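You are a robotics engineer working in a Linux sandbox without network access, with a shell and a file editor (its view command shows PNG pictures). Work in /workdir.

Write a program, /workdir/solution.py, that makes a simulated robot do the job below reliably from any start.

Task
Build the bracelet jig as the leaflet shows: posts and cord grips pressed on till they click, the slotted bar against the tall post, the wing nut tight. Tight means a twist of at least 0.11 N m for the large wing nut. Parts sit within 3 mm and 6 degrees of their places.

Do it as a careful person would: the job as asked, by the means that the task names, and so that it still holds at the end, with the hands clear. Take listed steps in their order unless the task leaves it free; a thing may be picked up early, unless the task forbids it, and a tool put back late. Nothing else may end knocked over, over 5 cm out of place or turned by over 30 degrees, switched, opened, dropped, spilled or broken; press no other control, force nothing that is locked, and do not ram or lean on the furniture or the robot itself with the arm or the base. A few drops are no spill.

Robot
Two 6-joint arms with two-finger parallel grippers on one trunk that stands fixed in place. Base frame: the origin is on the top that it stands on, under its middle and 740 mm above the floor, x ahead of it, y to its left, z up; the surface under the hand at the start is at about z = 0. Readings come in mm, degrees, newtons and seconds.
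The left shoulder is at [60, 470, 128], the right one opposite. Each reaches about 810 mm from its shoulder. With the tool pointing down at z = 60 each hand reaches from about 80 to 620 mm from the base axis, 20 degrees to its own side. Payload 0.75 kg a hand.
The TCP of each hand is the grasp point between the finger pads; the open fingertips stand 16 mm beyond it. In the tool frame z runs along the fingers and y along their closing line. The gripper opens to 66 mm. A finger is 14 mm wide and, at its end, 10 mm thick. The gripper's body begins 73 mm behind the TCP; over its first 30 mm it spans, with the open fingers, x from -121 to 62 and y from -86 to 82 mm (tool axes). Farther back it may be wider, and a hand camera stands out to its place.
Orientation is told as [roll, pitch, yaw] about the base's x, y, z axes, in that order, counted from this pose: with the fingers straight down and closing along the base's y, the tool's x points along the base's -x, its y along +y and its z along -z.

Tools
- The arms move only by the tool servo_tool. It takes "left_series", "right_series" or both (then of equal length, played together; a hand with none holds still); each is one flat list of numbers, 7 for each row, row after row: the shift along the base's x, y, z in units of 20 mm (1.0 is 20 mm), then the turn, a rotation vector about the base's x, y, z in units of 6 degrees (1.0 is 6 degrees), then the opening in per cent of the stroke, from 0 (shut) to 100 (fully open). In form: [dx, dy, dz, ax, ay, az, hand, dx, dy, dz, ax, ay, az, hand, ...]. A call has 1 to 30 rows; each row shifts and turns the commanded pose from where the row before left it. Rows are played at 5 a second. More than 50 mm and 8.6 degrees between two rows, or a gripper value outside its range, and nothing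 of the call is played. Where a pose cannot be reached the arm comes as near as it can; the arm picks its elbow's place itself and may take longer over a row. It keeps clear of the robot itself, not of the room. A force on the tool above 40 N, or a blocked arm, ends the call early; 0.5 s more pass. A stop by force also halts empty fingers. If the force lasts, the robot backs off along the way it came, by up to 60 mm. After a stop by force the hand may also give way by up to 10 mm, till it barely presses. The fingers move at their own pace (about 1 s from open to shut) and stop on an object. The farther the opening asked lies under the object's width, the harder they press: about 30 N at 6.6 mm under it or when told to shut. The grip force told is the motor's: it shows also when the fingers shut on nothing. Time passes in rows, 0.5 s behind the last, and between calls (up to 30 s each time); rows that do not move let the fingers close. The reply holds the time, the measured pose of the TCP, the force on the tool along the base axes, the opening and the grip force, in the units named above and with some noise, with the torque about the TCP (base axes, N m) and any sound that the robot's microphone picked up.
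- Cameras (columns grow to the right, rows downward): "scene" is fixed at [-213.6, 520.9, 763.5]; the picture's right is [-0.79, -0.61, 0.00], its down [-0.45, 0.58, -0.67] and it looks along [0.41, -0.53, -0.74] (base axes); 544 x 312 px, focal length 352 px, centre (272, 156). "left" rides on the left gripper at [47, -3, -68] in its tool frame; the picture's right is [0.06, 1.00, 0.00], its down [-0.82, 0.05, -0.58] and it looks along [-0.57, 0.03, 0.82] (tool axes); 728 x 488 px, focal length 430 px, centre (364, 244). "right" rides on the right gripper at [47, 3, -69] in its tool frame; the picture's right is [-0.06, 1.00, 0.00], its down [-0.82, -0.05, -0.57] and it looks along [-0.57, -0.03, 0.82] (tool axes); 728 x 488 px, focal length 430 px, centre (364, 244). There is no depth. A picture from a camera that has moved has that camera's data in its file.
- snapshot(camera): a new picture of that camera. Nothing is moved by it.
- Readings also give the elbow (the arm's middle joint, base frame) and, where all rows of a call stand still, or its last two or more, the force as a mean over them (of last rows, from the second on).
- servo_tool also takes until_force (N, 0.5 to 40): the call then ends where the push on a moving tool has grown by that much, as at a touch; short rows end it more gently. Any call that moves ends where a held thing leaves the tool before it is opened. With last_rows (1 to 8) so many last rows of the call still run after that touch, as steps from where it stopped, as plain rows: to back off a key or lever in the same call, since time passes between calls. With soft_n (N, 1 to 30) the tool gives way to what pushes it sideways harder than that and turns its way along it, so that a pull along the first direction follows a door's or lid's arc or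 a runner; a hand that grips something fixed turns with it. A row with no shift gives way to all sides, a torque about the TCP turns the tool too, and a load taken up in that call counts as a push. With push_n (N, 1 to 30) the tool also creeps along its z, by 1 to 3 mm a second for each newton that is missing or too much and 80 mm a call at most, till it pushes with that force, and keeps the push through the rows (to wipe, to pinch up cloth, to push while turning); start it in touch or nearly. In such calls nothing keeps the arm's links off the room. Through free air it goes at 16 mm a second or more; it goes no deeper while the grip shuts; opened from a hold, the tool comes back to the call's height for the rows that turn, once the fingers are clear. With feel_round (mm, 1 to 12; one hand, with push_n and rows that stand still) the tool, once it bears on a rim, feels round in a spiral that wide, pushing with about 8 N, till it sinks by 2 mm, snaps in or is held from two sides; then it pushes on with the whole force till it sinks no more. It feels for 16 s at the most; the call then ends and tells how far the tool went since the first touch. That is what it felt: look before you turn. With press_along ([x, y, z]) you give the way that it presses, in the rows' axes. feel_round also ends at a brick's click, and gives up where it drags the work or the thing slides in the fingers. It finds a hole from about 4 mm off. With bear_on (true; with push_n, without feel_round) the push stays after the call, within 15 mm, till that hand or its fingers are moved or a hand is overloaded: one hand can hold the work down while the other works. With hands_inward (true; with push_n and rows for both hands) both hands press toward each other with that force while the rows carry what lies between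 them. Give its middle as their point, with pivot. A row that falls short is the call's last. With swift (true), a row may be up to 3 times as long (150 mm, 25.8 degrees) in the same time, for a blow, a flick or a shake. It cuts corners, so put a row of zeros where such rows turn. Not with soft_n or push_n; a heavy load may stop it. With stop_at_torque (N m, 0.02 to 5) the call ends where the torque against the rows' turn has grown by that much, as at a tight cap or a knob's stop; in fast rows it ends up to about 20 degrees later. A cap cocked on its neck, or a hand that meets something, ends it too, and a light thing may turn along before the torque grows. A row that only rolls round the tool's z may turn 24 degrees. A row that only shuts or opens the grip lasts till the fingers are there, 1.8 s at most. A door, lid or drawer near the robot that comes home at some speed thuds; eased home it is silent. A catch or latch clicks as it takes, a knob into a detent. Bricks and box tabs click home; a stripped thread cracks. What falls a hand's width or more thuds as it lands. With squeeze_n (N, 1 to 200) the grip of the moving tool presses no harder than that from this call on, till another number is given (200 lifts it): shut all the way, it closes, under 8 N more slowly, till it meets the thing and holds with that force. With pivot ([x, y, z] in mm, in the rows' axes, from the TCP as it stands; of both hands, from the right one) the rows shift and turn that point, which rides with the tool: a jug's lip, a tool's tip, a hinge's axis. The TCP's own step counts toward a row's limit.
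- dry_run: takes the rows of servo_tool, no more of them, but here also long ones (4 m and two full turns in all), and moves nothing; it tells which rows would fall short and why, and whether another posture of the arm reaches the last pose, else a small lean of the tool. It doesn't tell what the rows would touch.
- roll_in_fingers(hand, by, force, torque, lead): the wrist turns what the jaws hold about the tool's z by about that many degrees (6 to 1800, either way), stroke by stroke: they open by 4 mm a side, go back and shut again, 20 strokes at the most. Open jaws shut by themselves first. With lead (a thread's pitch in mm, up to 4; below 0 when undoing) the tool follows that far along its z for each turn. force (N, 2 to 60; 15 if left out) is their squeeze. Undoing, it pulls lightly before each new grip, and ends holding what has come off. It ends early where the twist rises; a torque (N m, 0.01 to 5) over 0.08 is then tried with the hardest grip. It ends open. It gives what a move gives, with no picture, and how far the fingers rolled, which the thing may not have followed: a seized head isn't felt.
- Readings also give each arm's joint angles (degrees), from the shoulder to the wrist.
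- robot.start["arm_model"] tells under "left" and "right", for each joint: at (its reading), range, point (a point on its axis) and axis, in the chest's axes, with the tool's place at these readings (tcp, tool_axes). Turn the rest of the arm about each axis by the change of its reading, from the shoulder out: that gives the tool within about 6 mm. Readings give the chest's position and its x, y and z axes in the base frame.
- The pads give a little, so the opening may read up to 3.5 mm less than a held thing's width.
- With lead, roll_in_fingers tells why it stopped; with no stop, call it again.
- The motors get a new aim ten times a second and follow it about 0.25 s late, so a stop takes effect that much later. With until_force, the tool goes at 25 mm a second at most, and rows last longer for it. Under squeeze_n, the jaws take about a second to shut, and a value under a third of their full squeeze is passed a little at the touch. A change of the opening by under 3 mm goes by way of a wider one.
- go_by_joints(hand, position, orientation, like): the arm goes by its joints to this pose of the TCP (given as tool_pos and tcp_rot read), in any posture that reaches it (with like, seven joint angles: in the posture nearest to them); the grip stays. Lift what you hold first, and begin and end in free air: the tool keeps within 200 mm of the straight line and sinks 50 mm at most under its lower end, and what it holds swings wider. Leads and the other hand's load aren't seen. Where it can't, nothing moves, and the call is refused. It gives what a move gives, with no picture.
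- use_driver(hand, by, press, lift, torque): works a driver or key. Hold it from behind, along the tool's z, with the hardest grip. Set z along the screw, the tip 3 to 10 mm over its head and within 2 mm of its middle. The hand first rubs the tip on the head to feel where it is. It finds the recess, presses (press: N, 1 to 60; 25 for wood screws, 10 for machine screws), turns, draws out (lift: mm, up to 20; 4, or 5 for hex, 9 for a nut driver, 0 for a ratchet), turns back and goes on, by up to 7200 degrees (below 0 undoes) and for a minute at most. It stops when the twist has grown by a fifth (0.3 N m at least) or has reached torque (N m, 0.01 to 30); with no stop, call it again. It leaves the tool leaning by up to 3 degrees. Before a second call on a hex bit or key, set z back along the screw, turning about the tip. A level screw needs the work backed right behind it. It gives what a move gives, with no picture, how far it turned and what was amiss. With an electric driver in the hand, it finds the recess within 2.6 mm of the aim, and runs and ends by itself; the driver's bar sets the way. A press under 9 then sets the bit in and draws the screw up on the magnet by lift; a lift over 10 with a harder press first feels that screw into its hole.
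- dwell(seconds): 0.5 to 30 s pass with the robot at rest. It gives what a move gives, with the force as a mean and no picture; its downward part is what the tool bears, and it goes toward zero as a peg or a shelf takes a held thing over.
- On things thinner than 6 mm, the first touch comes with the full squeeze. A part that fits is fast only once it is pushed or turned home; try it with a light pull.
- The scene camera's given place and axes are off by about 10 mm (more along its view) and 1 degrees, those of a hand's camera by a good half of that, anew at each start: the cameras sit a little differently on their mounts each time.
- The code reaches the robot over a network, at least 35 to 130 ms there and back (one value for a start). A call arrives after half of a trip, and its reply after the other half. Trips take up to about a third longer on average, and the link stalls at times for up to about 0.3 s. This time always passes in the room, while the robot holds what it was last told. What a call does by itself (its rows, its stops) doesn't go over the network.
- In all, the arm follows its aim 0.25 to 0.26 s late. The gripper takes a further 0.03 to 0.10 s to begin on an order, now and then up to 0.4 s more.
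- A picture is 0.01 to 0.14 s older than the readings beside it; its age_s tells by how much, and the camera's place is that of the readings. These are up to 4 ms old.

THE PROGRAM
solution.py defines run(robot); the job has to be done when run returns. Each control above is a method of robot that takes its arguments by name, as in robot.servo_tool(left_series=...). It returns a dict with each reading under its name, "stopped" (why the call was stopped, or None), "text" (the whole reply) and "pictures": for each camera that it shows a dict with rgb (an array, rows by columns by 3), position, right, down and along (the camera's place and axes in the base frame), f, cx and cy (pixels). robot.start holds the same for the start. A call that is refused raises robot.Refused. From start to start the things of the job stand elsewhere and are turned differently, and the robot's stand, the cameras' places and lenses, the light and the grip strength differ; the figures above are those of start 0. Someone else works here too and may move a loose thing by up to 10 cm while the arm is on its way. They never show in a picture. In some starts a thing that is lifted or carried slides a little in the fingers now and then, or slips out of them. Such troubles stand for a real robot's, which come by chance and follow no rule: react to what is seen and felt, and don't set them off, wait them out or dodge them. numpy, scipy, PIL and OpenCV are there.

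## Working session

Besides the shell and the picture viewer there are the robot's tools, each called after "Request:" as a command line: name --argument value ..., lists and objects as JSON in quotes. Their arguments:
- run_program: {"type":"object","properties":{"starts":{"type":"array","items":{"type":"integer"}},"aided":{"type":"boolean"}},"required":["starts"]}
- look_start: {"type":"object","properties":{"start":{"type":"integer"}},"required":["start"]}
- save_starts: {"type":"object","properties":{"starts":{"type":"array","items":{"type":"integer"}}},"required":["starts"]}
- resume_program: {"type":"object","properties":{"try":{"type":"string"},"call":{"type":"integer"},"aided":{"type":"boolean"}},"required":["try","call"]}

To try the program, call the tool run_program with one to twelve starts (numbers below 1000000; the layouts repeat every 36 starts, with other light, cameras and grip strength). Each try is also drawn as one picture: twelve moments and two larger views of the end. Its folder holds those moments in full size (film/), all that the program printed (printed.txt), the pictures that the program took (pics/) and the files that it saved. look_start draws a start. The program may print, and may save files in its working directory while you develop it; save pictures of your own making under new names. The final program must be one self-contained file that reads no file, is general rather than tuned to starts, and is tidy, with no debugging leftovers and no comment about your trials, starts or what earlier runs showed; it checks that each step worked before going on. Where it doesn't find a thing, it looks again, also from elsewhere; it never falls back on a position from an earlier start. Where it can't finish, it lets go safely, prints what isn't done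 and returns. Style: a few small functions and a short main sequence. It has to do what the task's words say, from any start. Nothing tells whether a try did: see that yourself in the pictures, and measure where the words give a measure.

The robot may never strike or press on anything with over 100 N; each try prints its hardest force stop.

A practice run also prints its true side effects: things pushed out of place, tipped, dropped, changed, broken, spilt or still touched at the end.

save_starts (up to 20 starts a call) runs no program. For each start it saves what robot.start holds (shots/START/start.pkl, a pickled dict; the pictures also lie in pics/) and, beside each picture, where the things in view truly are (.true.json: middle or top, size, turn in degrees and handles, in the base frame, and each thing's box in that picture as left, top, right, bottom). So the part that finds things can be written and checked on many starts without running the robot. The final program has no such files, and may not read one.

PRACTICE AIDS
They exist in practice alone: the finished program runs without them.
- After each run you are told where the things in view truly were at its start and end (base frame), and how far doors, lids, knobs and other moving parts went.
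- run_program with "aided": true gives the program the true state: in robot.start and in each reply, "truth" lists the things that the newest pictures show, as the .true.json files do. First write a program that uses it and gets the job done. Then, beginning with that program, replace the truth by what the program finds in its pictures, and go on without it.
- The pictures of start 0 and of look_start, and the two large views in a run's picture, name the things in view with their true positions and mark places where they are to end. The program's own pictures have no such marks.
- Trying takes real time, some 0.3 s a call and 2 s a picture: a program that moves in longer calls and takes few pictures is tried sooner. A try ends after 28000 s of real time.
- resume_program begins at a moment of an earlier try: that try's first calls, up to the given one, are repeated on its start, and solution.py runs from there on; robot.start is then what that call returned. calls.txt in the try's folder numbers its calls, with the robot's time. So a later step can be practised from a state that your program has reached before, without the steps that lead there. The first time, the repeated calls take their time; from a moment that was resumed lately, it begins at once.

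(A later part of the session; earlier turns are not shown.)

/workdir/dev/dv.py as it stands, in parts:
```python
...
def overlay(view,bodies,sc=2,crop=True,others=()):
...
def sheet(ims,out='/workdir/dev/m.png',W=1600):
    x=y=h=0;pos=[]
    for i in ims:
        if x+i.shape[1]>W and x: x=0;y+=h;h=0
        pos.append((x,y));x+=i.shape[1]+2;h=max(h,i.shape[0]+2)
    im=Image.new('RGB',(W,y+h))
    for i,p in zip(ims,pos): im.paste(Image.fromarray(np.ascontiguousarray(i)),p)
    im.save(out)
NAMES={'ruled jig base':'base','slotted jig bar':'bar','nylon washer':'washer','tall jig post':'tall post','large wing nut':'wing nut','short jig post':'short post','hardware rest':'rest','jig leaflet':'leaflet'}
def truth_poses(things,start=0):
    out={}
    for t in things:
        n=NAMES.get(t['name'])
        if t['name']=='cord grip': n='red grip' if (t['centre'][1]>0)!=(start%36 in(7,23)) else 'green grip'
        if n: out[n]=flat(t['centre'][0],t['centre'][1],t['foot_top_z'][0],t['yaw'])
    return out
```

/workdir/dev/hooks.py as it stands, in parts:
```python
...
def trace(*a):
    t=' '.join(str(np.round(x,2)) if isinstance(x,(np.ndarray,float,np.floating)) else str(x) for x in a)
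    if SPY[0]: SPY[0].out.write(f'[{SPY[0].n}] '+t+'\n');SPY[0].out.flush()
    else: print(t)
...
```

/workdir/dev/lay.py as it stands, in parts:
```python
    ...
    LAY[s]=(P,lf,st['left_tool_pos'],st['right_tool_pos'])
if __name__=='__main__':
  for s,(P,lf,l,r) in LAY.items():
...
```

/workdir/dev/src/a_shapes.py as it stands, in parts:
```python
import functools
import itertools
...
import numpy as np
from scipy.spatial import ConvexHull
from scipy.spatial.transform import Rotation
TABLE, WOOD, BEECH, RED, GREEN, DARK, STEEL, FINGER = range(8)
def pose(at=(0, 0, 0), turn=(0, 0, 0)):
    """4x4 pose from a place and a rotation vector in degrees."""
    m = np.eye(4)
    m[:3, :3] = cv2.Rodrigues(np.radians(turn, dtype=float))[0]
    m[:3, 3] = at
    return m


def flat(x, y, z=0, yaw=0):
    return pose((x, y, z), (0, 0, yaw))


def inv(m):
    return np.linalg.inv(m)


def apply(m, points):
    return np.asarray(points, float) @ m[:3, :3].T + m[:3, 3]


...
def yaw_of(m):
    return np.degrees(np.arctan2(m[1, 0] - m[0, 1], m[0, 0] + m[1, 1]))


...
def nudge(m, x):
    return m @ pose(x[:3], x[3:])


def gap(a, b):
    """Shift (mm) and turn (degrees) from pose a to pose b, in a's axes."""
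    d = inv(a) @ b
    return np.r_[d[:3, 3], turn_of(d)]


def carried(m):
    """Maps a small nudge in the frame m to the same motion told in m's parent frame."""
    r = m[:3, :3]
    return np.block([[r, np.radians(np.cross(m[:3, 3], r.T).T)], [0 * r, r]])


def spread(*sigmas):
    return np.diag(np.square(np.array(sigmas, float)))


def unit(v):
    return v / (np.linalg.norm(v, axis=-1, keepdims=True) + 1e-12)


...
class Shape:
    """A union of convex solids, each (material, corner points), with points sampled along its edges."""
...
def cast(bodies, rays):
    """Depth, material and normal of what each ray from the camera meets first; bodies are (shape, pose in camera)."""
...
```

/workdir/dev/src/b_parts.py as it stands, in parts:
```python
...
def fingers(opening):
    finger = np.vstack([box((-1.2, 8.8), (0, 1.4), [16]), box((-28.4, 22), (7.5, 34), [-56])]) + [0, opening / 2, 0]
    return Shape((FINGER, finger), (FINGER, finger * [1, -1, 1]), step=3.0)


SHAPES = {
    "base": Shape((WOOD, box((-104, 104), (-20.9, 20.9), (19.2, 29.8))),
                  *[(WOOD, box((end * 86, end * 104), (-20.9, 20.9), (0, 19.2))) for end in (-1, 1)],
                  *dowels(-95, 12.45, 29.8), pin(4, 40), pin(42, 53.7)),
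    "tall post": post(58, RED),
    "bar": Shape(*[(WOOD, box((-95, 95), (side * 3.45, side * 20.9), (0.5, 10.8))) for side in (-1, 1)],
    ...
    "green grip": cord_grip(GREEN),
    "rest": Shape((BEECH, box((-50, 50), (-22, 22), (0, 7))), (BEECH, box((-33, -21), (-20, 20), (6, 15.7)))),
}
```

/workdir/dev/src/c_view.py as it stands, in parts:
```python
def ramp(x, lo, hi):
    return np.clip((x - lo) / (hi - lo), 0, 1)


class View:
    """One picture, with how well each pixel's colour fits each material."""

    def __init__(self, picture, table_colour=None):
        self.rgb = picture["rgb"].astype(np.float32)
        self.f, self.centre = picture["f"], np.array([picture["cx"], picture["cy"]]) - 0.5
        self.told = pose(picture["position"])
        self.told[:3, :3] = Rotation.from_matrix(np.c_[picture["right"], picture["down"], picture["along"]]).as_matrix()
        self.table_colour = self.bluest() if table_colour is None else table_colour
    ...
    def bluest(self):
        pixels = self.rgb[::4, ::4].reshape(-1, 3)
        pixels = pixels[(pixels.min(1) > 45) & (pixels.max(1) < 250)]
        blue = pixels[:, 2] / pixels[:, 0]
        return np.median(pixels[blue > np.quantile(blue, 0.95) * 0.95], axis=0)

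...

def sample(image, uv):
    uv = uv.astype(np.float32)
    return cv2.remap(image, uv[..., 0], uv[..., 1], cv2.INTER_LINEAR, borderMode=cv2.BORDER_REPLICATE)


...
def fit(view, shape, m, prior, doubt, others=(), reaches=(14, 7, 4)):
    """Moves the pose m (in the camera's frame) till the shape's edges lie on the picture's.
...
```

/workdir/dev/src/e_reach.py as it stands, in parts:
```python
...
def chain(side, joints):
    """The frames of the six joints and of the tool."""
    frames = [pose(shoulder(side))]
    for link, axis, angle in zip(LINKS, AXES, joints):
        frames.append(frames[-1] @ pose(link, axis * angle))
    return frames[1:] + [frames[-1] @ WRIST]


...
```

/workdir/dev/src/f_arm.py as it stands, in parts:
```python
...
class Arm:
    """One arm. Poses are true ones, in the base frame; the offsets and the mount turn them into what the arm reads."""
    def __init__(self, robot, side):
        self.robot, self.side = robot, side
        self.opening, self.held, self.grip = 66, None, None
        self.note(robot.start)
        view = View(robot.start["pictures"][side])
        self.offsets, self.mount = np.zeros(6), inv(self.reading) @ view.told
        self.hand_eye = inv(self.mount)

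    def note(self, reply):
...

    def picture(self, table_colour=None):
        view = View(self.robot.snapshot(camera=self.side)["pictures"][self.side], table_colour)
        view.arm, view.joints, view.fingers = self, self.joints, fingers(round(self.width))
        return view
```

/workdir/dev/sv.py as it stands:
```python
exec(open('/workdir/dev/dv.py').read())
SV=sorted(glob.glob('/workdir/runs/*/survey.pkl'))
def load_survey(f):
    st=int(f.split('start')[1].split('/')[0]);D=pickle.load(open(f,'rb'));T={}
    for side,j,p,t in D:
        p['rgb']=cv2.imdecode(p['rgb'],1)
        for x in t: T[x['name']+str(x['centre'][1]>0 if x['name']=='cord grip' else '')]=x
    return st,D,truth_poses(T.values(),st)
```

View /workdir/dev/m.png

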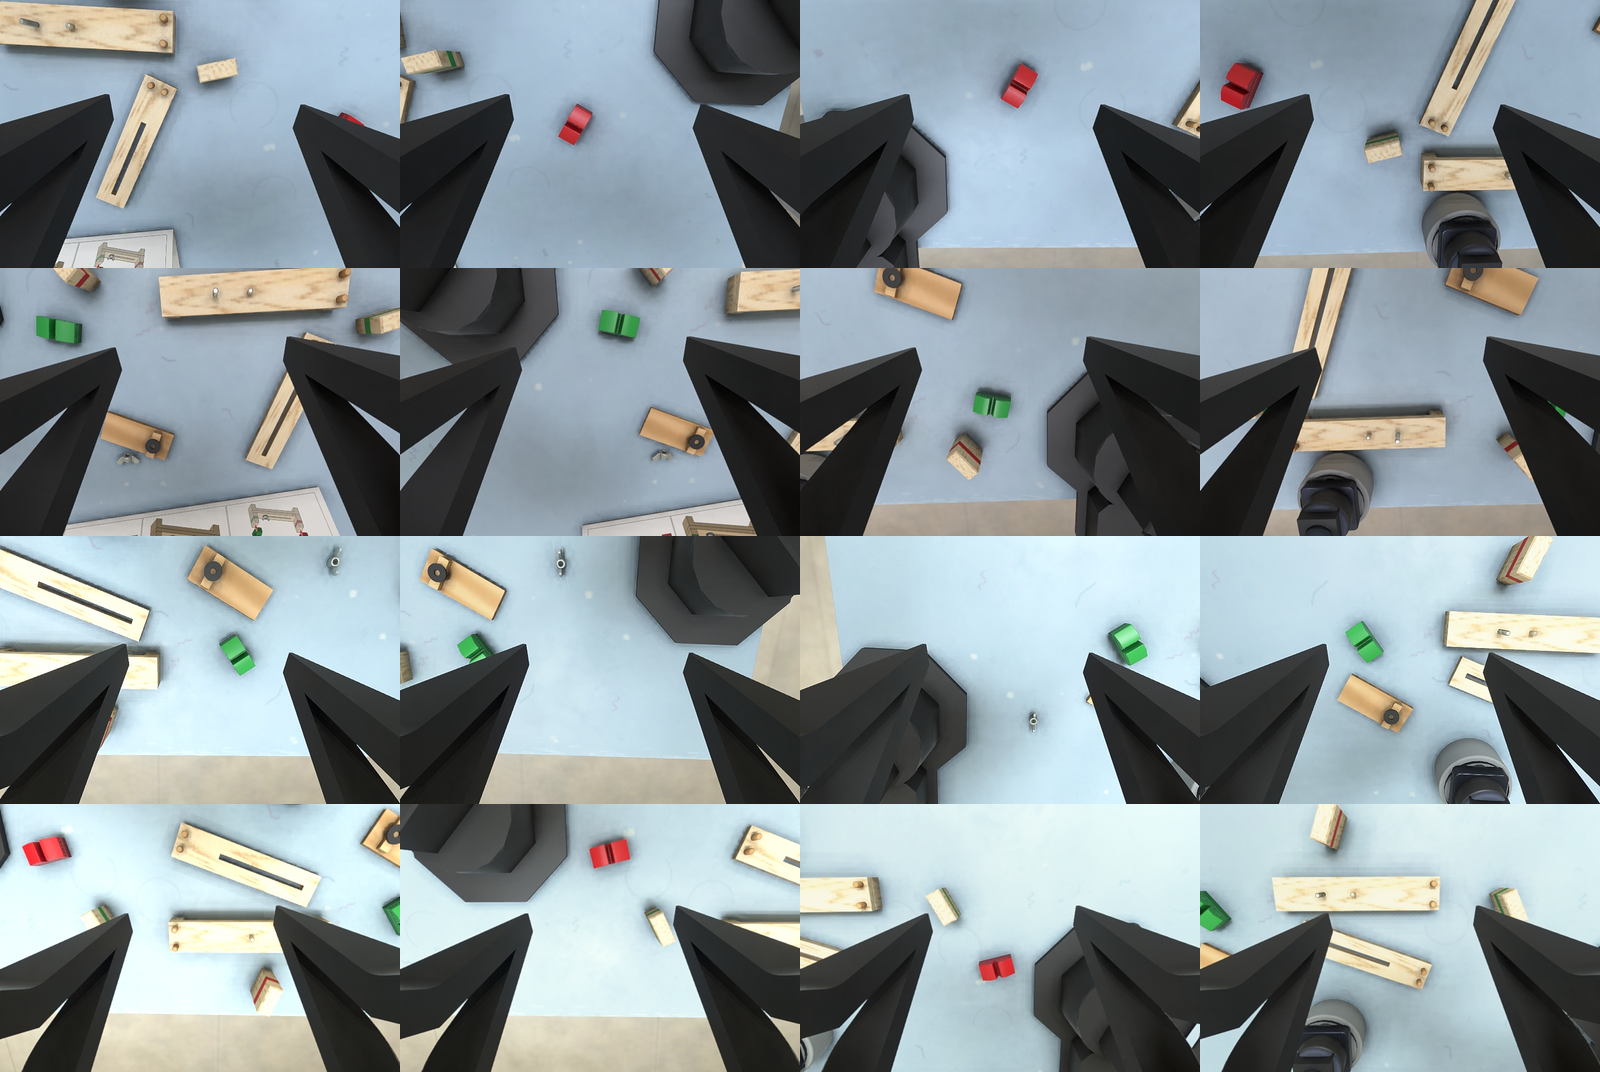

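```bash
cd /workdir/dev; cat > src/d_search.py <<'E'


def outline_contrast(view, shape, lie, places, width, own, hidden):
    """For many places (x, y, yaw) at once: how much more the part's colour shows inside its outline than outside."""
    size = np.linalg.norm(shape.along, axis=1)
    i = np.searchsorted(np.cumsum(size), np.linspace(0.002, 0.998, 130) * size.sum())
    point, n1, n2 = apply(lie, shape.point[i]), shape.n1[i] @ lie[:3, :3].T, shape.n2[i] @ lie[:3, :3].T
    m = np.tile(np.eye(4), (len(places), 1, 1))
    c, s = np.cos(np.radians(places[:, 2])), np.sin(np.radians(places[:, 2]))
    m[:, 0, 0], m[:, 0, 1], m[:, 1, 0], m[:, 1, 1], m[:, :2, 3] = c, -s, s, c, places[:, :2]
    m = inv(view.camera()) @ m
    eyes = -np.einsum("hji,hj->hi", m[:, :3, :3], m[:, :3, 3])
    outline = (eyes @ n1.T > (point * n1).sum(1)) != (eyes @ n2.T > (point * n2).sum(1))
    m, shown, value = m[:, :3].astype(np.float32), outline.astype(np.float32), 0
    for sign in (1, -1):
        probe = np.c_[point - sign * width * unit(n1 + n2), np.ones(len(i))].astype(np.float32)
        uv = view.project((m @ probe.T).transpose(0, 2, 1))
        shown *= view.inside(uv) * (1 - sample(hidden, uv))
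        value = value + sign * sample(own, uv)
    return (value * shown).sum(1) / (0.7 * shown.sum(1) + 0.3 * outline.sum(1))


def search(view, shape, lie, places, own, hidden, keep):
    """The best few (score, pose) for a part that rests in a given way, starting from seed places (x, y, yaw)."""
    rng = np.random.default_rng(0)
    extent = np.ptp(shape.point, axis=0).max()
    width = min(7, extent / 8)
    for count in (40, 20, 10, keep):
        score = outline_contrast(view, shape, lie, places, width, own, hidden)
        best = []
        for _ in range(count):
            best.append((score.max(), *places[score.argmax()]))
            d = places - best[-1][1:]
            apart = np.hypot(np.hypot(d[:, 0], d[:, 1]), np.radians((d[:, 2] + 90) % 180 - 90) * extent / 2)
            score[apart < (1.5 * width if count > keep else extent / 4)] = -1
        places = np.array(best)[:, 1:]
        jitter = rng.normal(size=(400 // count, count, 3)) * width * [0.8, 0.8, 100 / extent]
        places, width = np.vstack([places, *(places + jitter)]), max(width * 0.7, 2)
    return [(score, flat(x, y, 0, yaw) @ lie) for score, x, y, yaw in best]


def seed_places(view, own, hidden, height, extent):
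    """Places (x, y, yaw) under the pixels that have a part's colour and lie near the table's colour."""
    inland = cv2.distanceTransform((view.fits[..., TABLE] < 0.5).astype(np.uint8), cv2.DIST_L2, 3)
    v, u = np.nonzero(((own > 0.5) & (hidden < 0.5) & (inland < view.reach_inland))[::2, ::2])
    ground = view.ground(2.0 * np.c_[u, v], height)
    ground = ground[np.abs(ground).max(1) < 520]
    ground = ground[np.unique(ground // min(10, extent / 7) @ [1, 1000], return_index=True)[1]]
    ground = ground[::len(ground) // 900 + 1]
    yaws = np.arange(0, 180, 15 if extent > 80 else 30)
    return np.c_[np.repeat(ground, len(yaws), 0), np.tile(yaws, len(ground))]


def agreement(view, shape, m, others):
    """How well the picture's colours match the part's (the worst of its materials), and how much of it shows."""
    uv = view.project(apply(m, shape.point))
    grid = np.stack(np.meshgrid(*np.linspace(uv.min(0), uv.max(0), 30).T), -1).reshape(-1, 2)
    depth, material, _ = cast([(shape, m)], view.rays(grid))
    grid, depth, material = (a[np.isfinite(depth)] for a in (grid, depth, material))
    shown = view.inside(grid) & (cast(others, view.rays(grid))[0] > depth)
    u, v = grid[shown].round().astype(int).T
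    match = view.fits[v, u, material[shown]]
    scores = [match[material[shown] == k].mean() for k in set(material[shown]) if (material[shown] == k).sum() > 12]
    return min(scores, default=0), shown.sum() / max(len(shown), 1)
E
python - <<'E'
s=open('/workdir/dev/src/c_view.py').read()
a=s.index('class View:');b=s.index('def sample(')
s=s[:a]+'''def bluest(picture):
    """The table's colour: it is the bluest thing in sight."""
    pixels = picture["rgb"][::4, ::4].reshape(-1, 3).astype(float)
    pixels = pixels[pixels.min(1) > 60]
    blue = pixels[:, 2] / pixels[:, 0]
    return np.median(pixels[blue >= np.quantile(blue, 0.9) * 0.96], axis=0)


def told_pose(picture):
    m = pose(picture["position"])
    m[:3, :3] = Rotation.from_matrix(np.c_[picture["right"], picture["down"], picture["along"]]).as_matrix()
    return m


class View:
    """One picture of a hand's camera, with how well each pixel's colour fits each material."""

    reach_inland = 45

    def __init__(self, arm, picture):
        self.arm, self.joints, self.fingers = arm, arm.joints, fingers(round(arm.width))
        self.rgb, self.table_colour = picture["rgb"].astype(np.float32), arm.table_colour
        self.f, self.centre = picture["f"], np.array([picture["cx"], picture["cy"]]) - 0.5
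        r, g, b = cv2.split(np.log((cv2.GaussianBlur(self.rgb, (0, 0), 0.6) + 6) / (self.table_colour + 6)))
        warm, pink, light = r - b, r - g, (r + g + b) / 3
        dark = ramp(light, -0.65, -1.0) * ramp(np.abs(pink), 0.45, 0.3) * ramp(warm, 0.55, 0.4)
        red, green = ramp(pink - 0.5 * (g - b), 0.4, 0.65), ramp(g - np.maximum(r, b), 0.15, 0.35)
        wood = ramp(warm, 0.18, 0.34) * (1 - dark) * (1 - red) * (1 - green)
        table = np.clip(1 - wood - dark - red - green, 0, 1)
        self.fits = np.dstack([table, wood, wood, red, green, dark, 1 - red - green, dark]).astype(np.float32)

    def camera(self):
        return self.arm.camera(self.joints)

    def project(self, p):
        return p[..., :2] / np.maximum(p[..., 2:], 1) * self.f + self.centre

    def rays(self, uv):
        return np.c_[(uv - self.centre) / self.f, np.ones(len(uv))]

    def ground(self, uv, height):
        """Where the pixels' rays meet a level plane."""
        camera = self.camera()
        rays = self.rays(uv) @ camera[:3, :3].T
        return camera[:2, 3] + rays[:, :2] * (camera[2, 3] - height) / np.maximum(-rays[:, 2:], 0.01)

    def inside(self, uv, margin=2):
        return ((uv > margin) & (uv < np.array(self.rgb.shape[1::-1]) - 1 - margin)).all(-1)

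    def mask(self, bodies, margin):
        """1 where the bodies (shape, pose in the camera's frame) cover the picture."""
        image = np.zeros(self.rgb.shape[:2], np.float32)
        for shape, m in bodies:
            for _, corners in shape.solids:
                corners = apply(m, corners)
                if corners[:, 2].min() > 1:
                    cv2.fillConvexPoly(image, cv2.convexHull(self.project(corners).round().astype(np.int32)), 1)
        return cv2.dilate(image, np.ones((2 * margin + 1, 2 * margin + 1)))

    def colour_of(self, shape):
        """How much each pixel looks like some piece of the shape; bare steel is told by its lights and shades."""
        if set(shape.material) == {STEEL}:
            grey = self.rgb.mean(2).astype(np.uint8)
            spots = cv2.GaussianBlur(np.abs(np.log((grey + 6.0) / (cv2.medianBlur(grey, 61) + 6.0))), (0, 0), 1.2)
            return ramp(spots, 0.08, 0.3).astype(np.float32) * self.fits[..., STEEL]
        return self.fits[..., np.bincount(shape.material).argmax()] + self.fits[..., RED] * (RED in shape.material[1:] and WOOD in shape.material) + self.fits[..., GREEN] * (GREEN in shape.material and WOOD in shape.material)


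'''+s[b:]
open('/workdir/dev/src/c_view.py','w').write(s)
s=open('/workdir/dev/src/f_arm.py').read()
s=s.replace('''        view = View(robot.start["pictures"][side])
        self.offsets, self.mount = np.zeros(6), inv(self.reading) @ view.told
        self.hand_eye = inv(self.mount)
''','''        self.table_colour = None
        self.offsets, self.mount = np.zeros(6), inv(self.reading) @ told_pose(robot.start["pictures"][side])
        self.hand_eye = inv(self.mount)
''')
s=s[:s.index('    def picture(')]+'''    def snapshot(self):
        return self.robot.snapshot(camera=self.side)["pictures"][self.side]

    def find_fingers(self, view):
        """Learns how the camera sits on the gripper from where the fingers show in its picture."""
        doubt = spread(8, 8, 8, 0.6, 0.6, 0.6)
        m, support, _ = fit(view, view.fingers, self.hand_eye, self.hand_eye, doubt, reaches=(60, 40, 25, 14, 7, 4))
        trace("fingers", self.side, support, gap(self.hand_eye, m))  #dev
        if support > 0.85:
            self.hand_eye, self.mount = m, inv(m)
        return support > 0.85
'''
open('/workdir/dev/src/f_arm.py','w').write(s)
E
cat > src/g_world.py <<'E'


ARM_DOUBT = spread(*[2.8] * 6, 1.2, 1.2, 1.2, 0.6, 0.6, 0.6)
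CAMERA_WOBBLE = spread(0.6, 0.6, 0.6, 0.25, 0.25, 0.25)
MODEL_DOUBT = spread(0.3, 0.3, 0.3, 0.4, 0.4, 0.4)
Sighting = collections.namedtuple("Sighting", "score shown view m sure")


def level_doubt(m, shift, turn, lift=0.0, tilt=0.0):
    """Covariance, in a pose's own axes, of shifts and turns along the table and of lifts and tilts out of it."""
    axes = np.kron(np.eye(2), m[:3, :3].T)
    return axes @ spread(shift, shift, lift, tilt, tilt, turn) @ axes.T


class Stay:
    """A part for as long as it lies still, with the sightings of it."""

    def __init__(self, m):
        self.first = self.m = m
        self.stiff = inv(level_doubt(m, 60, 30, 0.2, 0.2))
        self.sightings = []


class World:
    """Where the parts are and how far the arms' readings are off, fitted together to all sightings."""

    def __init__(self, arms):
        self.arms, self.shapes = arms, dict(SHAPES)
        self.stays, self.now = [], {}
        self.adjust()

    def place(self, name):
        return self.now[name].m

    def put(self, name, m):
        """Takes a part to have come to rest at about this pose."""
        self.stays = [stay for stay in self.stays if len(stay.sightings) > 1 or stay in self.now.values()]
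        self.now[name] = Stay(m)
        self.stays.append(self.now[name])
        self.adjust()

    def rates(self, view, m, stay=None):
        """How a pose, as the camera sees it, changes with the unknowns."""
        frames = chain(view.arm.side, view.joints + view.arm.offsets)
        moves = np.c_[np.array([carried(f)[:, 3:] @ a for f, a in zip(frames, AXES)]).T, carried(frames[-1] @ view.arm.mount)]
        rates = np.zeros((6, 24 + 6 * len(self.stays)))
        rates[:, 12 * self.arms.index(view.arm):][:, :12] = -carried(inv(m)) @ moves
        if stay:
            rates[:, 24 + 6 * self.stays.index(stay):][:, :6] = np.eye(6)
        return rates

    def adjust(self):
        """One robust least-squares step."""
        normal = block_diag(*[inv(ARM_DOUBT)] * 2, *[stay.stiff for stay in self.stays])
        pull = -normal @ np.concatenate([*[np.r_[arm.offsets, gap(inv(arm.hand_eye), arm.mount)] for arm in self.arms],
                                         *[gap(stay.first, stay.m) for stay in self.stays]])
        for stay in self.stays:
            for view, m, weight, fresh in stay.sightings:
                miss, rates = gap(inv(view.camera()) @ stay.m, m), self.rates(view, stay.m, stay)
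                weight = weight / (1 + (not fresh) * miss @ weight @ miss / 15)
                normal, pull = normal + rates.T @ weight @ rates, pull + rates.T @ weight @ miss
        self.cover = inv(normal)
        step = (self.cover @ pull).reshape(-1, 6)
        for arm, offsets, mount in zip(self.arms, step[0:4:2], step[1:4:2]):
            arm.offsets, arm.mount = arm.offsets + offsets, nudge(arm.mount, mount)
        for stay, x in zip(self.stays, step[4:]):
            stay.m = nudge(stay.m, x)

    def doubt(self, view, m, stay=None):
        rates, wobble = self.rates(view, m, stay), carried(inv(m) @ view.camera())
        return rates @ self.cover @ rates.T + wobble @ CAMERA_WOBBLE @ wobble.T

    def learn(self, name, seen):
        wobble = carried(inv(seen.m))
        weight = inv(inv(seen.sure + 1e-5 * np.eye(6)) + wobble @ CAMERA_WOBBLE @ wobble.T + MODEL_DOUBT)
        sightings = self.now[name].sightings
        sightings.append((seen.view, seen.m, weight, True))
        self.adjust()
        sightings[-1] = seen.view, seen.m, weight, False
        self.adjust()

    def others(self, view, name):
        """Whatever else may show in a view, as (shape, pose in the camera's frame)."""
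        eye = inv(view.camera())
        bodies = [(self.shapes[other], eye @ self.place(other)) for other in self.now if other != name]
        bodies = [(shape, m) for shape, m in bodies if view.inside(view.project(apply(m, shape.point[::5]))).any()]
        return bodies + [(view.fingers, view.arm.hand_eye)]

    def sight(self, name, view, start, prior, doubt):
        """Fits a part to a view, from a pose near the one it has."""
        shape, eye, others = self.shapes[name], inv(view.camera()), self.others(view, name)
        m, support, sure = fit(view, shape, eye @ start, eye @ prior, doubt, others)
        colour, shown = agreement(view, shape, m, others)
        return Sighting(support * min(1, colour / 0.6), shown, view, m, sure)

    def track(self, name, view):
        """Sights a part about where it is taken to be. None if it is out of view."""
        shape, m = self.shapes[name], self.place(name)
        if agreement(view, shape, inv(view.camera()) @ m, self.others(view, name))[1] < 0.3:
            return None
        doubt = self.doubt(view, m, self.now[name]) + level_doubt(m, 2, 2, 0.3, 0.3)
        seen = self.sight(name, view, m, m, doubt)
        if seen.score < 0.9:
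            shift = np.sqrt(np.trace(doubt[:3, :3]))
            places = np.random.default_rng(0).normal(size=(600, 3)) * [min(shift, 20), min(shift, 20), 5] + [*m[:2, 3], 0]
            lie = pose([*-m[:2, 3], 0]) @ m
            hidden = view.mask(self.others(view, name), 1)
            start = search(view, shape, lie, places, view.colour_of(shape), hidden, 1)[0][1]
            seen = max(seen, self.sight(name, view, start, m, doubt), key=lambda s: s.score)
        return seen

    def find(self, name, views, lies=(np.eye(4),)):
        """Searches whole views for a part that rests in one of the given ways."""
        shape, hits = self.shapes[name], []
        self.now.pop(name, None)
        for view, lie in itertools.product(views, lies):
            own, hidden = view.colour_of(shape), view.mask(self.others(view, name), 3)
            points = apply(lie, shape.point)
            places = seed_places(view, own, hidden, points[:, 2].mean(), np.ptp(points, axis=0).max())
            if len(places):
                hits += [(score, view, m) for score, m in search(view, shape, lie, places, own, hidden, 2)]
        tries = []
        for score, view, m in sorted(hits, key=lambda hit: -hit[0])[:6]:
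            for m in (m, flat(*m[:2, 3], 0, 180) @ pose([*-m[:2, 3], 0]) @ m)[:1 + (name in ("base", "bar", "rest"))]:
                tries.append((self.sight(name, view, m, m, self.doubt(view, m) + level_doubt(m, 8, 15, 0.3, 0.5)), m))
                trace("  try", name, views.index(view), score, m[:2, 3], tries[-1][0][:2])  #dev
        seen, m = max(tries, key=lambda t: t[0].score * (0.7 + 0.3 * t[0].shown), default=(None, None))
        if not seen or seen.score < 0.72 or seen.shown < 0.45:
            return False
        self.put(name, m)
        self.learn(name, seen)
        for view in sorted(views, key=lambda v: v.arm is not seen.view.arm):
            again = view is not seen.view and self.track(name, view)
            if again and again.score > 0.8:
                self.learn(name, again)
        return True
E
sed -i 's/^import functools/import collections\nimport functools/; s/^from scipy.spatial import ConvexHull/from scipy.linalg import block_diag\nfrom scipy.spatial import ConvexHull/' src/a_shapes.py
cat > t_find.py <<'E'
exec(open('/workdir/dev/sv.py').read())
def setup(f):
    st,D,W=load_survey(f)
    class R: start=pickle.load(open(f'/workdir/shots/{st%36}/start.pkl','rb'))
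    arms=[Arm(R,s) for s in SIDES];views=[]
    for a in arms:
        E=[d for d in D if d[0]==a.side]
        a.table_colour=np.median([bluest(d[2]) for d in E],0)
        a.mount=inv(chain(a.side,E[0][1])[-1])@told_pose(E[0][2]);a.hand_eye=inv(a.mount);a.width=66;V=[]
        for _,j,p,t in E: a.joints=j;V.append(View(a,p))
        any(a.find_fingers(v) for v in V);views+=V
    return st,W,World(arms),views
if __name__=='__main__':
  sel=[f for f in SV if len(sys.argv)<2 or f.split('start')[1].split('/')[0] in sys.argv[1:]]
  if len(sel)>1: trace=lambda *a:None
  for f in sel:
    st,W,w,views=setup(f);t0=time.time();out=[]
    for n in['base','bar','rest','tall post','short post','red grip','green grip','washer','wing nut']:
        w.find(n,views,[pose((0,0,16))] if n=='washer' else [np.eye(4)])
    for n in SHAPES:
        if n in w.now and n in W:
            d=gap(W[n],w.place(n));y=d[5] if n in('base','bar','rest') else 0 if n=='washer' else (d[5]+90)%180-90
            out.append(f"{n[:3]}:{np.hypot(*d[:2]):.1f}/{y:.0f}/{len(w.now[n].sightings)}")
        else: out.append(n[:3]+':--')
    print(st,' '.join(out),f'{time.time()-t0:.0f}s',w.arms[0].table_colour.round(),w.arms[1].table_colour.round(),flush=True)
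E
python t_find.py 10
```

```text
fingers left 0.99 [-5.24 -1.02  3.35  0.04 -0.65  0.35]
fingers right 0.99 [-2.87 -4.7   1.09  0.02 -0.3   0.  ]
  try base 7 0.59 [222.56 -10.3 ] (0.9546070279127804, np.float64(0.8282051282051283))
  try base 7 0.59 [222.56 -10.3 ] (0.8937778867203551, np.float64(0.8290816326530612))
  try base 0 0.57 [247.94   3.03] (0.9532835751190786, np.float64(0.7690875232774674))
  try base 0 0.57 [247.94   3.03] (0.8943947526604946, np.float64(0.775092936802974))
  try base 3 0.56 [268.74 -14.65] (0.8583218591854334, np.float64(0.5225225225225225))
  try base 3 0.56 [268.74 -14.65] (0.8272956773307197, np.float64(0.5179856115107914))
  try base 2 0.51 [220.66 127.72] (0.8508838308569844, np.float64(0.8242612752721618))
  try base 2 0.51 [220.66 127.72] (0.7448913439443907, np.float64(0.8180404354587869))
  try base 3 0.51 [200.22 152.22] (0.7972409249751246, np.float64(0.8987538940809969))
  try base 3 0.51 [200.22 152.22] (0.7365938921906573, np.float64(0.8982785602503912))
  try base 2 0.49 [227.82  73.02] (0.6754069734470469, np.float64(0.5455974842767296))
  try base 2 0.49 [227.82  73.02] (0.7053828195105941, np.float64(0.5738724727838258))
  try bar 0 0.77 [196.73 142.67] (0.8412508412190315, np.float64(0.7867298578199052))
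  try bar 0 0.77 [196.73 142.67] (0.9728198569591682, np.float64(0.7981072555205048))
  try bar 3 0.69 [191.31 138.87] (0.7730286329675496, np.float64(0.9290540540540541))
  try bar 3 0.69 [191.31 138.87] (0.9728246322044184, np.float64(0.9326599326599326))
  try bar 2 0.68 [198.79 136.75] (0.7945528554434184, np.float64(0.9223140495867769))
  try bar 2 0.68 [198.79 136.75] (0.977038925251866, np.float64(0.9269102990033222))
  try bar 0 0.65 [193.92 191.74] (0.7471061655561768, np.float64(0.6232339089481946))
  try bar 0 0.65 [193.92 191.74] (0.6008143661318098, np.float64(0.6248037676609105))
  try bar 3 0.62 [187.87 188.42] (np.float32(0.0), np.float64(0.856418918918919))
  try bar 3 0.62 [187.87 188.42] (0.5446295171673332, np.float64(0.8532883642495784))
  try bar 2 0.58 [196.14 187.23] (np.float32(0.0), np.float64(0.9983416252072969))
  try bar 2 0.58 [196.14 187.23] (0.565264238180817, np.float64(0.9983552631578947))
  try rest 4 0.87 [ 237.31 -156.02] (0.8733377280925082, np.float64(1.0))
  try rest 4 0.87 [ 237.31 -156.02] (0.9156872009945244, np.float64(1.0))
  try rest 6 0.83 [ 233.96 -155.6 ] (0.860736549985657, np.float64(0.9801488833746899))
  try rest 6 0.83 [ 233.96 -155.6 ] (0.922361214590759, np.float64(0.9800995024875622))
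  try rest 7 0.8 [ 236.72 -156.33] (0.8604576735502101, np.float64(1.0))
  try rest 7 0.8 [ 236.72 -156.33] (0.9748906619713223, np.float64(1.0))
  try rest 2 0.54 [-76.83 363.06] (0.34138895276561587, np.float64(0.9817927170868347))
  try rest 2 0.54 [-76.83 363.06] (0.3286134829211729, np.float64(0.9915492957746479))
  try rest 6 0.51 [ -78.55 -164.28] (0.42946694489805526, np.float64(0.30198019801980197))
  try rest 6 0.51 [ -78.55 -164.28] (0.45553644072116806, np.float64(0.3392539964476021))
  try rest 7 0.47 [ -72.08 -106.24] (0.43156210974191095, np.float64(0.4888888888888889))
  try rest 7 0.47 [ -72.08 -106.24] (0.4315824130899858, np.float64(0.4897959183673469))
  try tall post 5 0.73 [ 114.37 -224.15] (np.float32(0.84678066), np.float64(1.0))
  try tall post 6 0.69 [ 114.02 -223.34] (0.9285544980213819, np.float64(1.0))
  try tall post 4 0.67 [ 115.67 -224.67] (0.9334644582497997, np.float64(1.0))
  try tall post 1 0.65 [103.5  270.92] (np.float32(0.010508524), np.float64(1.0))
  try tall post 3 0.63 [ 33.06 190.53] (np.float32(0.0), np.float64(1.0))
  try tall post 2 0.58 [ 35.41 187.57] (np.float32(0.0), np.float64(0.7017241379310345))
  try short post 6 0.63 [ 207.36 -308.03] (np.float32(0.0), np.float64(1.0))
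  try short post 5 0.6 [ 200.76 -305.77] (np.float32(0.0), np.float64(1.0))
  try short post 3 0.59 [ 32.68 190.13] (np.float32(0.552344), np.float64(1.0))
  try short post 2 0.54 [ 36.73 187.5 ] (0.9555450283244858, np.float64(0.7037037037037037))
  try short post 6 0.53 [ 212.95 -291.66] (np.float32(0.0), np.float64(1.0))
  try short post 7 0.46 [ 206.62 -292.71] (np.float32(0.0), np.float64(1.0))
  try red grip 1 0.79 [101.29 265.59] (0.8621888093545046, np.float64(1.0))
  try red grip 0 0.79 [100.88 268.64] (0.8274626404582196, np.float64(1.0))
  try red grip 2 0.7 [ 99.4  265.75] (0.8397727280193943, np.float64(1.0))
  try red grip 1 0.4 [111.89 275.71] (0.4888350862553251, np.float64(1.0))
  try red grip 2 0.37 [108.7  275.22] (0.5472284520720886, np.float64(1.0))
  try red grip 3 0.33 [ 80.52 269.16] (0.941176406608031, np.float64(0.1918158567774936))
  try green grip 7 0.78 [ 204.17 -305.94] (0.8367675264191788, np.float64(1.0))
  try green grip 5 0.74 [ 206.29 -305.36] (0.8249074530647365, np.float64(1.0))
  try green grip 6 0.67 [ 204.98 -305.61] (0.8499857196759693, np.float64(1.0))
  try green grip 6 0.41 [ 218.09 -299.31] (0.5503832335928245, np.float64(1.0))
  try green grip 5 0.4 [ 193.43 -311.43] (0.4135151342016618, np.float64(1.0))
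  try green grip 4 0.35 [452.75 -27.8 ] (np.float32(0.48596862), np.float64(0.5345699831365935))
  try washer 4 0.48 [  55.28 -363.73] (0.5466523653161359, np.float64(0.28438948995363217))
  try washer 4 0.47 [  55.8  -363.97] (0.5423949107645668, np.float64(0.28438948995363217))
  try washer 6 0.4 [ 154.91 -476.29] (np.float32(0.0), np.float64(0.5660091047040972))
  try washer 7 0.39 [  3.2  -16.17] (np.float32(0.0), np.float64(1.0))
  try washer 6 0.39 [ 154.67 -476.21] (np.float32(4.6761366e-07), np.float64(0.5707762557077626))
  try washer 0 0.38 [45.87  7.19] (0.3711240973277024, np.float64(0.3689922480620155))
  try wing nut 4 0.7 [450.19   0.31] (0.46381364139203446, np.float64(0.9614325068870524))
  try wing nut 4 0.66 [451.27   0.92] (0.46893413890195235, np.float64(0.9271523178807947))
  try wing nut 2 0.63 [-42.01 158.2 ] (0.343253692358579, np.float64(0.739406779661017))
  try wing nut 2 0.61 [107.08 373.61] (0.6878489840687175, np.float64(1.0))
  try wing nut 3 0.57 [-66.68  23.37] (0.5487662082998552, np.float64(0.9978260869565218))
  try wing nut 6 0.57 [  41.75 -411.22] (0.31022015857379026, np.float64(1.0))
10 bas:1.4/1/4 tal:2.0/-0/3 bar:3.2/-0/3 was:-- win:-- sho:2.1/0/2 red:2.8/0/3 gre:2.0/-0/3 res:2.1/-0/4 6s [148. 160. 165.] [140. 158. 164.]
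```

```bash
cd /workdir/dev; python - <<'E'
s=open('src/d_search.py').read()
s=s.replace('def outline_contrast(view, shape, lie, places, width, own, hidden):','def outline_contrast(view, own, hidden, shape, lie, places, width):')
s=s.replace('def search(view, shape, lie, places, own, hidden, keep):','def search(maps, shape, lie, places, keep):')
s=s.replace('''starting from seed places (x, y, yaw)."""
    rng''','''starting from seed places (x, y, yaw).

    maps holds, for each view to be used: the view, where it shows the part's colour, and where it is hidden.
    """
    rng''')
s=s.replace('score = outline_contrast(view, shape, lie, places, width, own, hidden)','score = sum(outline_contrast(*each, shape, lie, places, width) for each in maps)')
s=s.replace('''    inland = cv2.distanceTransform((view.fits[..., TABLE] < 0.5).astype(np.uint8), cv2.DIST_L2, 3)
    v, u = np.nonzero(((own > 0.5) & (hidden < 0.5) & (inland < view.reach_inland))[::2, ::2])''','''    v, u = np.nonzero(((own > 0.5) & (hidden < 0.5) & (view.inland() < 45))[::2, ::2])''')
open('src/d_search.py','w').write(s)
s=open('src/c_view.py').read()
s=s.replace('''    reach_inland = 45

''','')
a=s.index('    def colour_of(');b=s.index('def sample(')
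s=s[:a]+'''    def inland(self):
        """How many pixels away the table's colour is."""
        return cv2.distanceTransform((self.fits[..., TABLE] < 0.5).astype(np.uint8), cv2.DIST_L2, 3)

    def colour_of(self, shape):
        """How much each pixel looks like the shape; bare steel is told by its small lights and shades."""
        materials = set(shape.material)
        if materials != {STEEL}:
            return self.fits[..., list(materials - {STEEL, BEECH} or materials)].sum(2)
        grey = self.rgb.mean(2).astype(np.uint8)
        spots = cv2.GaussianBlur(np.abs(np.log((grey + 6.0) / (cv2.medianBlur(grey, 61) + 6.0))), (0, 0), 1.2)
        large = cv2.dilate((self.inland() > 22).astype(np.uint8), np.ones((57, 57)))
        return ramp(spots, 0.08, 0.3).astype(np.float32) * self.fits[..., STEEL] * (1 - large)


'''+s[b:]
open('src/c_view.py','w').write(s)
s=open('src/b_parts.py').read()
s=s.replace('''15.7)))),
}''','''15.7)))),
    "leaflet": Shape((WOOD, np.vstack([box((-210, 210), (-96, -90), [0]), box((-210, 210), (38, 44), [265])])), step=10),
    "robot": Shape((DARK, rod(0, 0, (44, 0), (44, 40))), (DARK, np.vstack([rod(0, 0, (33, 40)), rod(-76, 0, (24, 260))])),
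                   *[(DARK, rod(60, y, (r, 0), (r, top))) for y in (-470, 470) for r, top in ((108, 18), (76, 150))], step=20),
}''')
open('src/b_parts.py','w').write(s)
s=open('src/g_world.py').read()
s=s.replace('''        self.stays, self.now = [], {}
        self.adjust()''','''        self.stays, self.now = [], {}
        self.put("robot", np.eye(4))''')
s=s.replace('''            hidden = view.mask(self.others(view, name), 1)
            start = search(view, shape, lie, places, view.colour_of(shape), hidden, 1)[0][1]''','''            start = search([self.maps(name, view)], shape, lie, places, 1)[0][1]''')
s=s.replace('''    def sight(self''','''    def maps(self, name, view):
        """A view, where it shows a part's colour, and where other things are in the way."""
        others = self.others(view, name, "rest" if name == "washer" else None)
        return view, view.colour_of(self.shapes[name]), view.mask(others, 8 if name == "wing nut" else 2)

    def sight(self''')
s=s.replace('def others(self, view, name):','def others(self, view, *names):').replace('for other in self.now if other != name]','for other in self.now if other not in names]')
s=s.replace('''        for view, lie in itertools.product(views, lies):
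            own, hidden = view.colour_of(shape), view.mask(self.others(view, name), 3)
            points = apply(lie, shape.point)
            places = seed_places(view, own, hidden, points[:, 2].mean(), np.ptp(points, axis=0).max())
            if len(places):
                hits += [(score, view, m) for score, m in search(view, shape, lie, places, own, hidden, 2)]''','''        for maps, lie in itertools.product([self.maps(name, view) for view in views], lies):
            points = apply(lie, shape.point)
            places = seed_places(*maps, points[:, 2].mean(), np.ptp(points, axis=0).max())
            if len(places):
                hits += [(score, maps[0], m) for score, m in search([maps], shape, lie, places, 2)]''')
s+='''
    def find_leaflet(self, views):
        """Finds the leaflet's stand ahead of the robot, by its lower edges, to keep the hands off it."""
        places = box(range(370, 600, 12), range(-330, 331, 30), range(-114, -65, 6))
        maps = [self.maps("leaflet", view) for view in views if view.camera()[0, 2] > 0]
        score, m = search(maps, self.shapes["leaflet"], np.eye(4), places, 1)[0]
        trace("leaflet", score, m[:2, 3], yaw_of(m))  #dev
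        self.put("leaflet", m)
'''
open('src/g_world.py','w').write(s)
s=open('t_find.py').read()
s=s.replace("""    for n in['base','bar','rest','tall post','short post','red grip','green grip','washer','wing nut']:
        w.find(n,views,[pose((0,0,16))] if n=='washer' else [np.eye(4)])
    for n in SHAPES:""","""    for n in['bar','base','rest','red grip','green grip','tall post','short post','washer','wing nut']:
        if n=='wing nut': w.find_leaflet(views)
        w.find(n,views,[pose((0,0,16))] if n=='washer' else [np.eye(4)])
    for n in list(SHAPES)[:-1]:""")
open('t_find.py','w').write(s)
E
python t_find.py
```

```text
10 bas:1.0/1/4 tal:0.9/-0/3 bar:1.1/-0/4 was:1.3/0/4 win:1.8/6/2 sho:1.0/0/2 red:1.9/0/3 gre:0.8/-1/3 res:1.1/0/4 lea:61.8/1/0 7s [148. 160. 165.] [140. 158. 164.]
29 bas:12.1/-1/5 tal:7.3/-1/3 bar:13.8/-1/4 was:10.2/0/4 win:-- sho:15.1/-1/1 red:18.3/-1/3 gre:7.6/-1/3 res:10.5/-1/4 lea:76.7/-17/0 8s [157. 178. 197.] [154. 170. 184.]
7 bas:0.4/0/4 tal:0.9/-0/2 bar:0.8/-0/4 was:1.8/0/4 win:2.4/0/3 sho:-- red:2.1/1/3 gre:0.9/1/6 res:1.8/0/4 lea:708.9/3/0 7s [192. 219. 232.] [196. 220. 227.]
37 bas:2.0/-0/5 tal:1.3/-1/2 bar:2.1/0/5 was:2.5/0/3 win:3.1/0/3 sho:-- red:1.7/-1/3 gre:2.5/0/3 res:2.6/-1/5 lea:38.3/0/0 7s [163. 177. 184.] [155. 165. 182.]
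39 bas:3.2/-0/2 tal:6.0/1/2 bar:4.5/-0/6 was:4.3/0/3 win:-- sho:5.4/0/1 red:4.1/-0/5 gre:6.2/-0/2 res:4.6/0/3 lea:44.9/1/0 8s [193. 205. 210.] [172. 190. 199.]
41 bas:4.0/0/6 tal:5.7/1/4 bar:6.0/0/7 was:5.8/0/2 win:6.1/0/2 sho:4.6/0/1 red:2.7/-0/3 gre:5.2/-0/3 res:6.8/0/4 lea:9.0/0/0 9s [147. 170. 180.] [139. 153. 157.]
43 bas:1.6/-0/6 tal:1.7/-0/3 bar:2.3/-0/5 was:2.7/0/3 win:503.9/12/1 sho:1.9/1/1 red:2.1/0/4 gre:1.9/0/5 res:1.5/-0/5 lea:687.2/3/0 8s [162. 174. 179.] [166. 173. 177.]
48 bas:9.3/-1/5 tal:7.9/-1/3 bar:11.5/-1/6 was:8.2/0/3 win:10.8/-1/2 sho:9.4/-1/2 red:12.0/0/2 gre:7.2/-1/4 res:9.0/-1/5 lea:64.8/-1/0 8s [143. 157. 159.] [166. 183. 185.]
51 bas:8.0/0/2 tal:8.6/-0/3 bar:9.5/1/4 was:9.2/0/3 win:8.2/0/4 sho:9.0/0/3 red:10.5/0/3 gre:7.6/-0/4 res:8.9/0/6 lea:35.8/1/0 8s [164. 185. 192.] [129. 143. 150.]
52 bas:2.7/0/4 tal:200.9/-9/1 bar:2.7/-0/4 was:2.7/0/4 win:3.2/-0/3 sho:-- red:2.5/0/3 gre:3.2/-0/4 res:2.9/0/4 lea:48.6/0/0 7s [187. 211. 225.] [171. 195. 208.]
57 bas:2.6/1/3 tal:2.0/0/4 bar:4.3/0/5 was:3.5/0/4 win:160.7/-15/1 sho:3.4/1/3 red:5.8/1/3 gre:2.9/1/3 res:3.4/1/5 lea:72.7/1/0 7s [144. 153. 156.] [166. 171. 170.]
59 bas:4.0/1/2 tal:4.4/0/2 bar:4.2/0/3 was:4.3/0/3 win:-- sho:-- red:4.9/1/3 gre:4.3/1/4 res:5.0/-180/5 lea:662.1/-4/0 7s [203. 222. 235.] [240. 215. 200.]
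65 bas:7.4/-1/4 tal:4.1/-1/2 bar:7.7/-0/4 was:5.9/0/4 win:-- sho:8.3/-0/4 red:10.6/-1/4 gre:4.3/-1/5 res:6.4/-0/4 lea:189.0/2/0 8s [150. 169. 178.] [172. 198. 212.]
69 bas:1.2/0/5 tal:0.8/0/2 bar:2.5/1/6 was:1.0/0/3 win:-- sho:2.8/-0/3 red:2.6/0/3 gre:1.0/0/4 res:1.1/-0/4 lea:5.1/1/0 9s [158. 166. 166.] [146. 149. 148.]
71 bas:1.1/1/3 tal:1.4/1/3 bar:4.1/1/5 was:2.8/0/3 win:-- sho:2.2/1/3 red:4.3/1/3 gre:3.1/1/3 res:3.2/1/6 lea:8.7/1/0 8s [140. 158. 161.] [144. 158. 162.]
```

```bash
cd /workdir/dev; cat > t_show.py <<'E'
exec(open('/workdir/dev/t_find.py').read().split("if __name__")[0])
trace=lambda *a:None
ims=[]
for arg in sys.argv[1:]:
    s,n=arg.split(':');f=[f for f in SV if f'start{s}/' in f][0];n=[k for k in SHAPES if k.startswith(n)][0]
    st,W,w,views=setup(f)
    for k in['bar','base','rest','red grip','green grip']:
        if k!=n: w.find(k,views)
    g=w.place('base')@inv(W['base']);w.put(n,g@W[n])
    for v in views:
        m=inv(v.camera())@w.place(n)
        if agreement(v,SHAPES[n],m,w.others(v,n))[1]<.5: continue
        d=w.doubt(v,w.place(n))+level_doubt(w.place(n),4,3,.3,.3);m,sup,_=fit(v,SHAPES[n],m,m,d,w.others(v,n));ag=agreement(v,SHAPES[n],m,w.others(v,n))
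        c=v.project(apply(m,SHAPES[n].point)).mean(0).astype(int);c=np.clip(c,50,[678,438]);sl=np.s_[c[1]-50:c[1]+50,c[0]-50:c[0]+50]
        o=overlay(v,[(SHAPES[n],m)],2,False)[2*c[1]-100:2*c[1]+100,2*c[0]-100:2*c[0]+100]
        _,own,hid=w.maps(n,v)
        low=np.hstack([(v.fits[sl][...,[RED,GREEN,WOOD]]*255),np.dstack([own[sl],own[sl],hid[sl]])*255]).astype('uint8')
        im=np.ascontiguousarray(np.vstack([o,low]));cv2.putText(im,f'{s} {sup:.2f} {ag[0]:.2f}',(2,14),0,.5,(0,0,0));ims.append(im)
sheet(ims)
E
python t_show.py 7:sho 37:sho 52:sho 52:tal 59:sho 39:win 43:win 57:win 59:win 69:win 71:win
```

```text
(no output)
```

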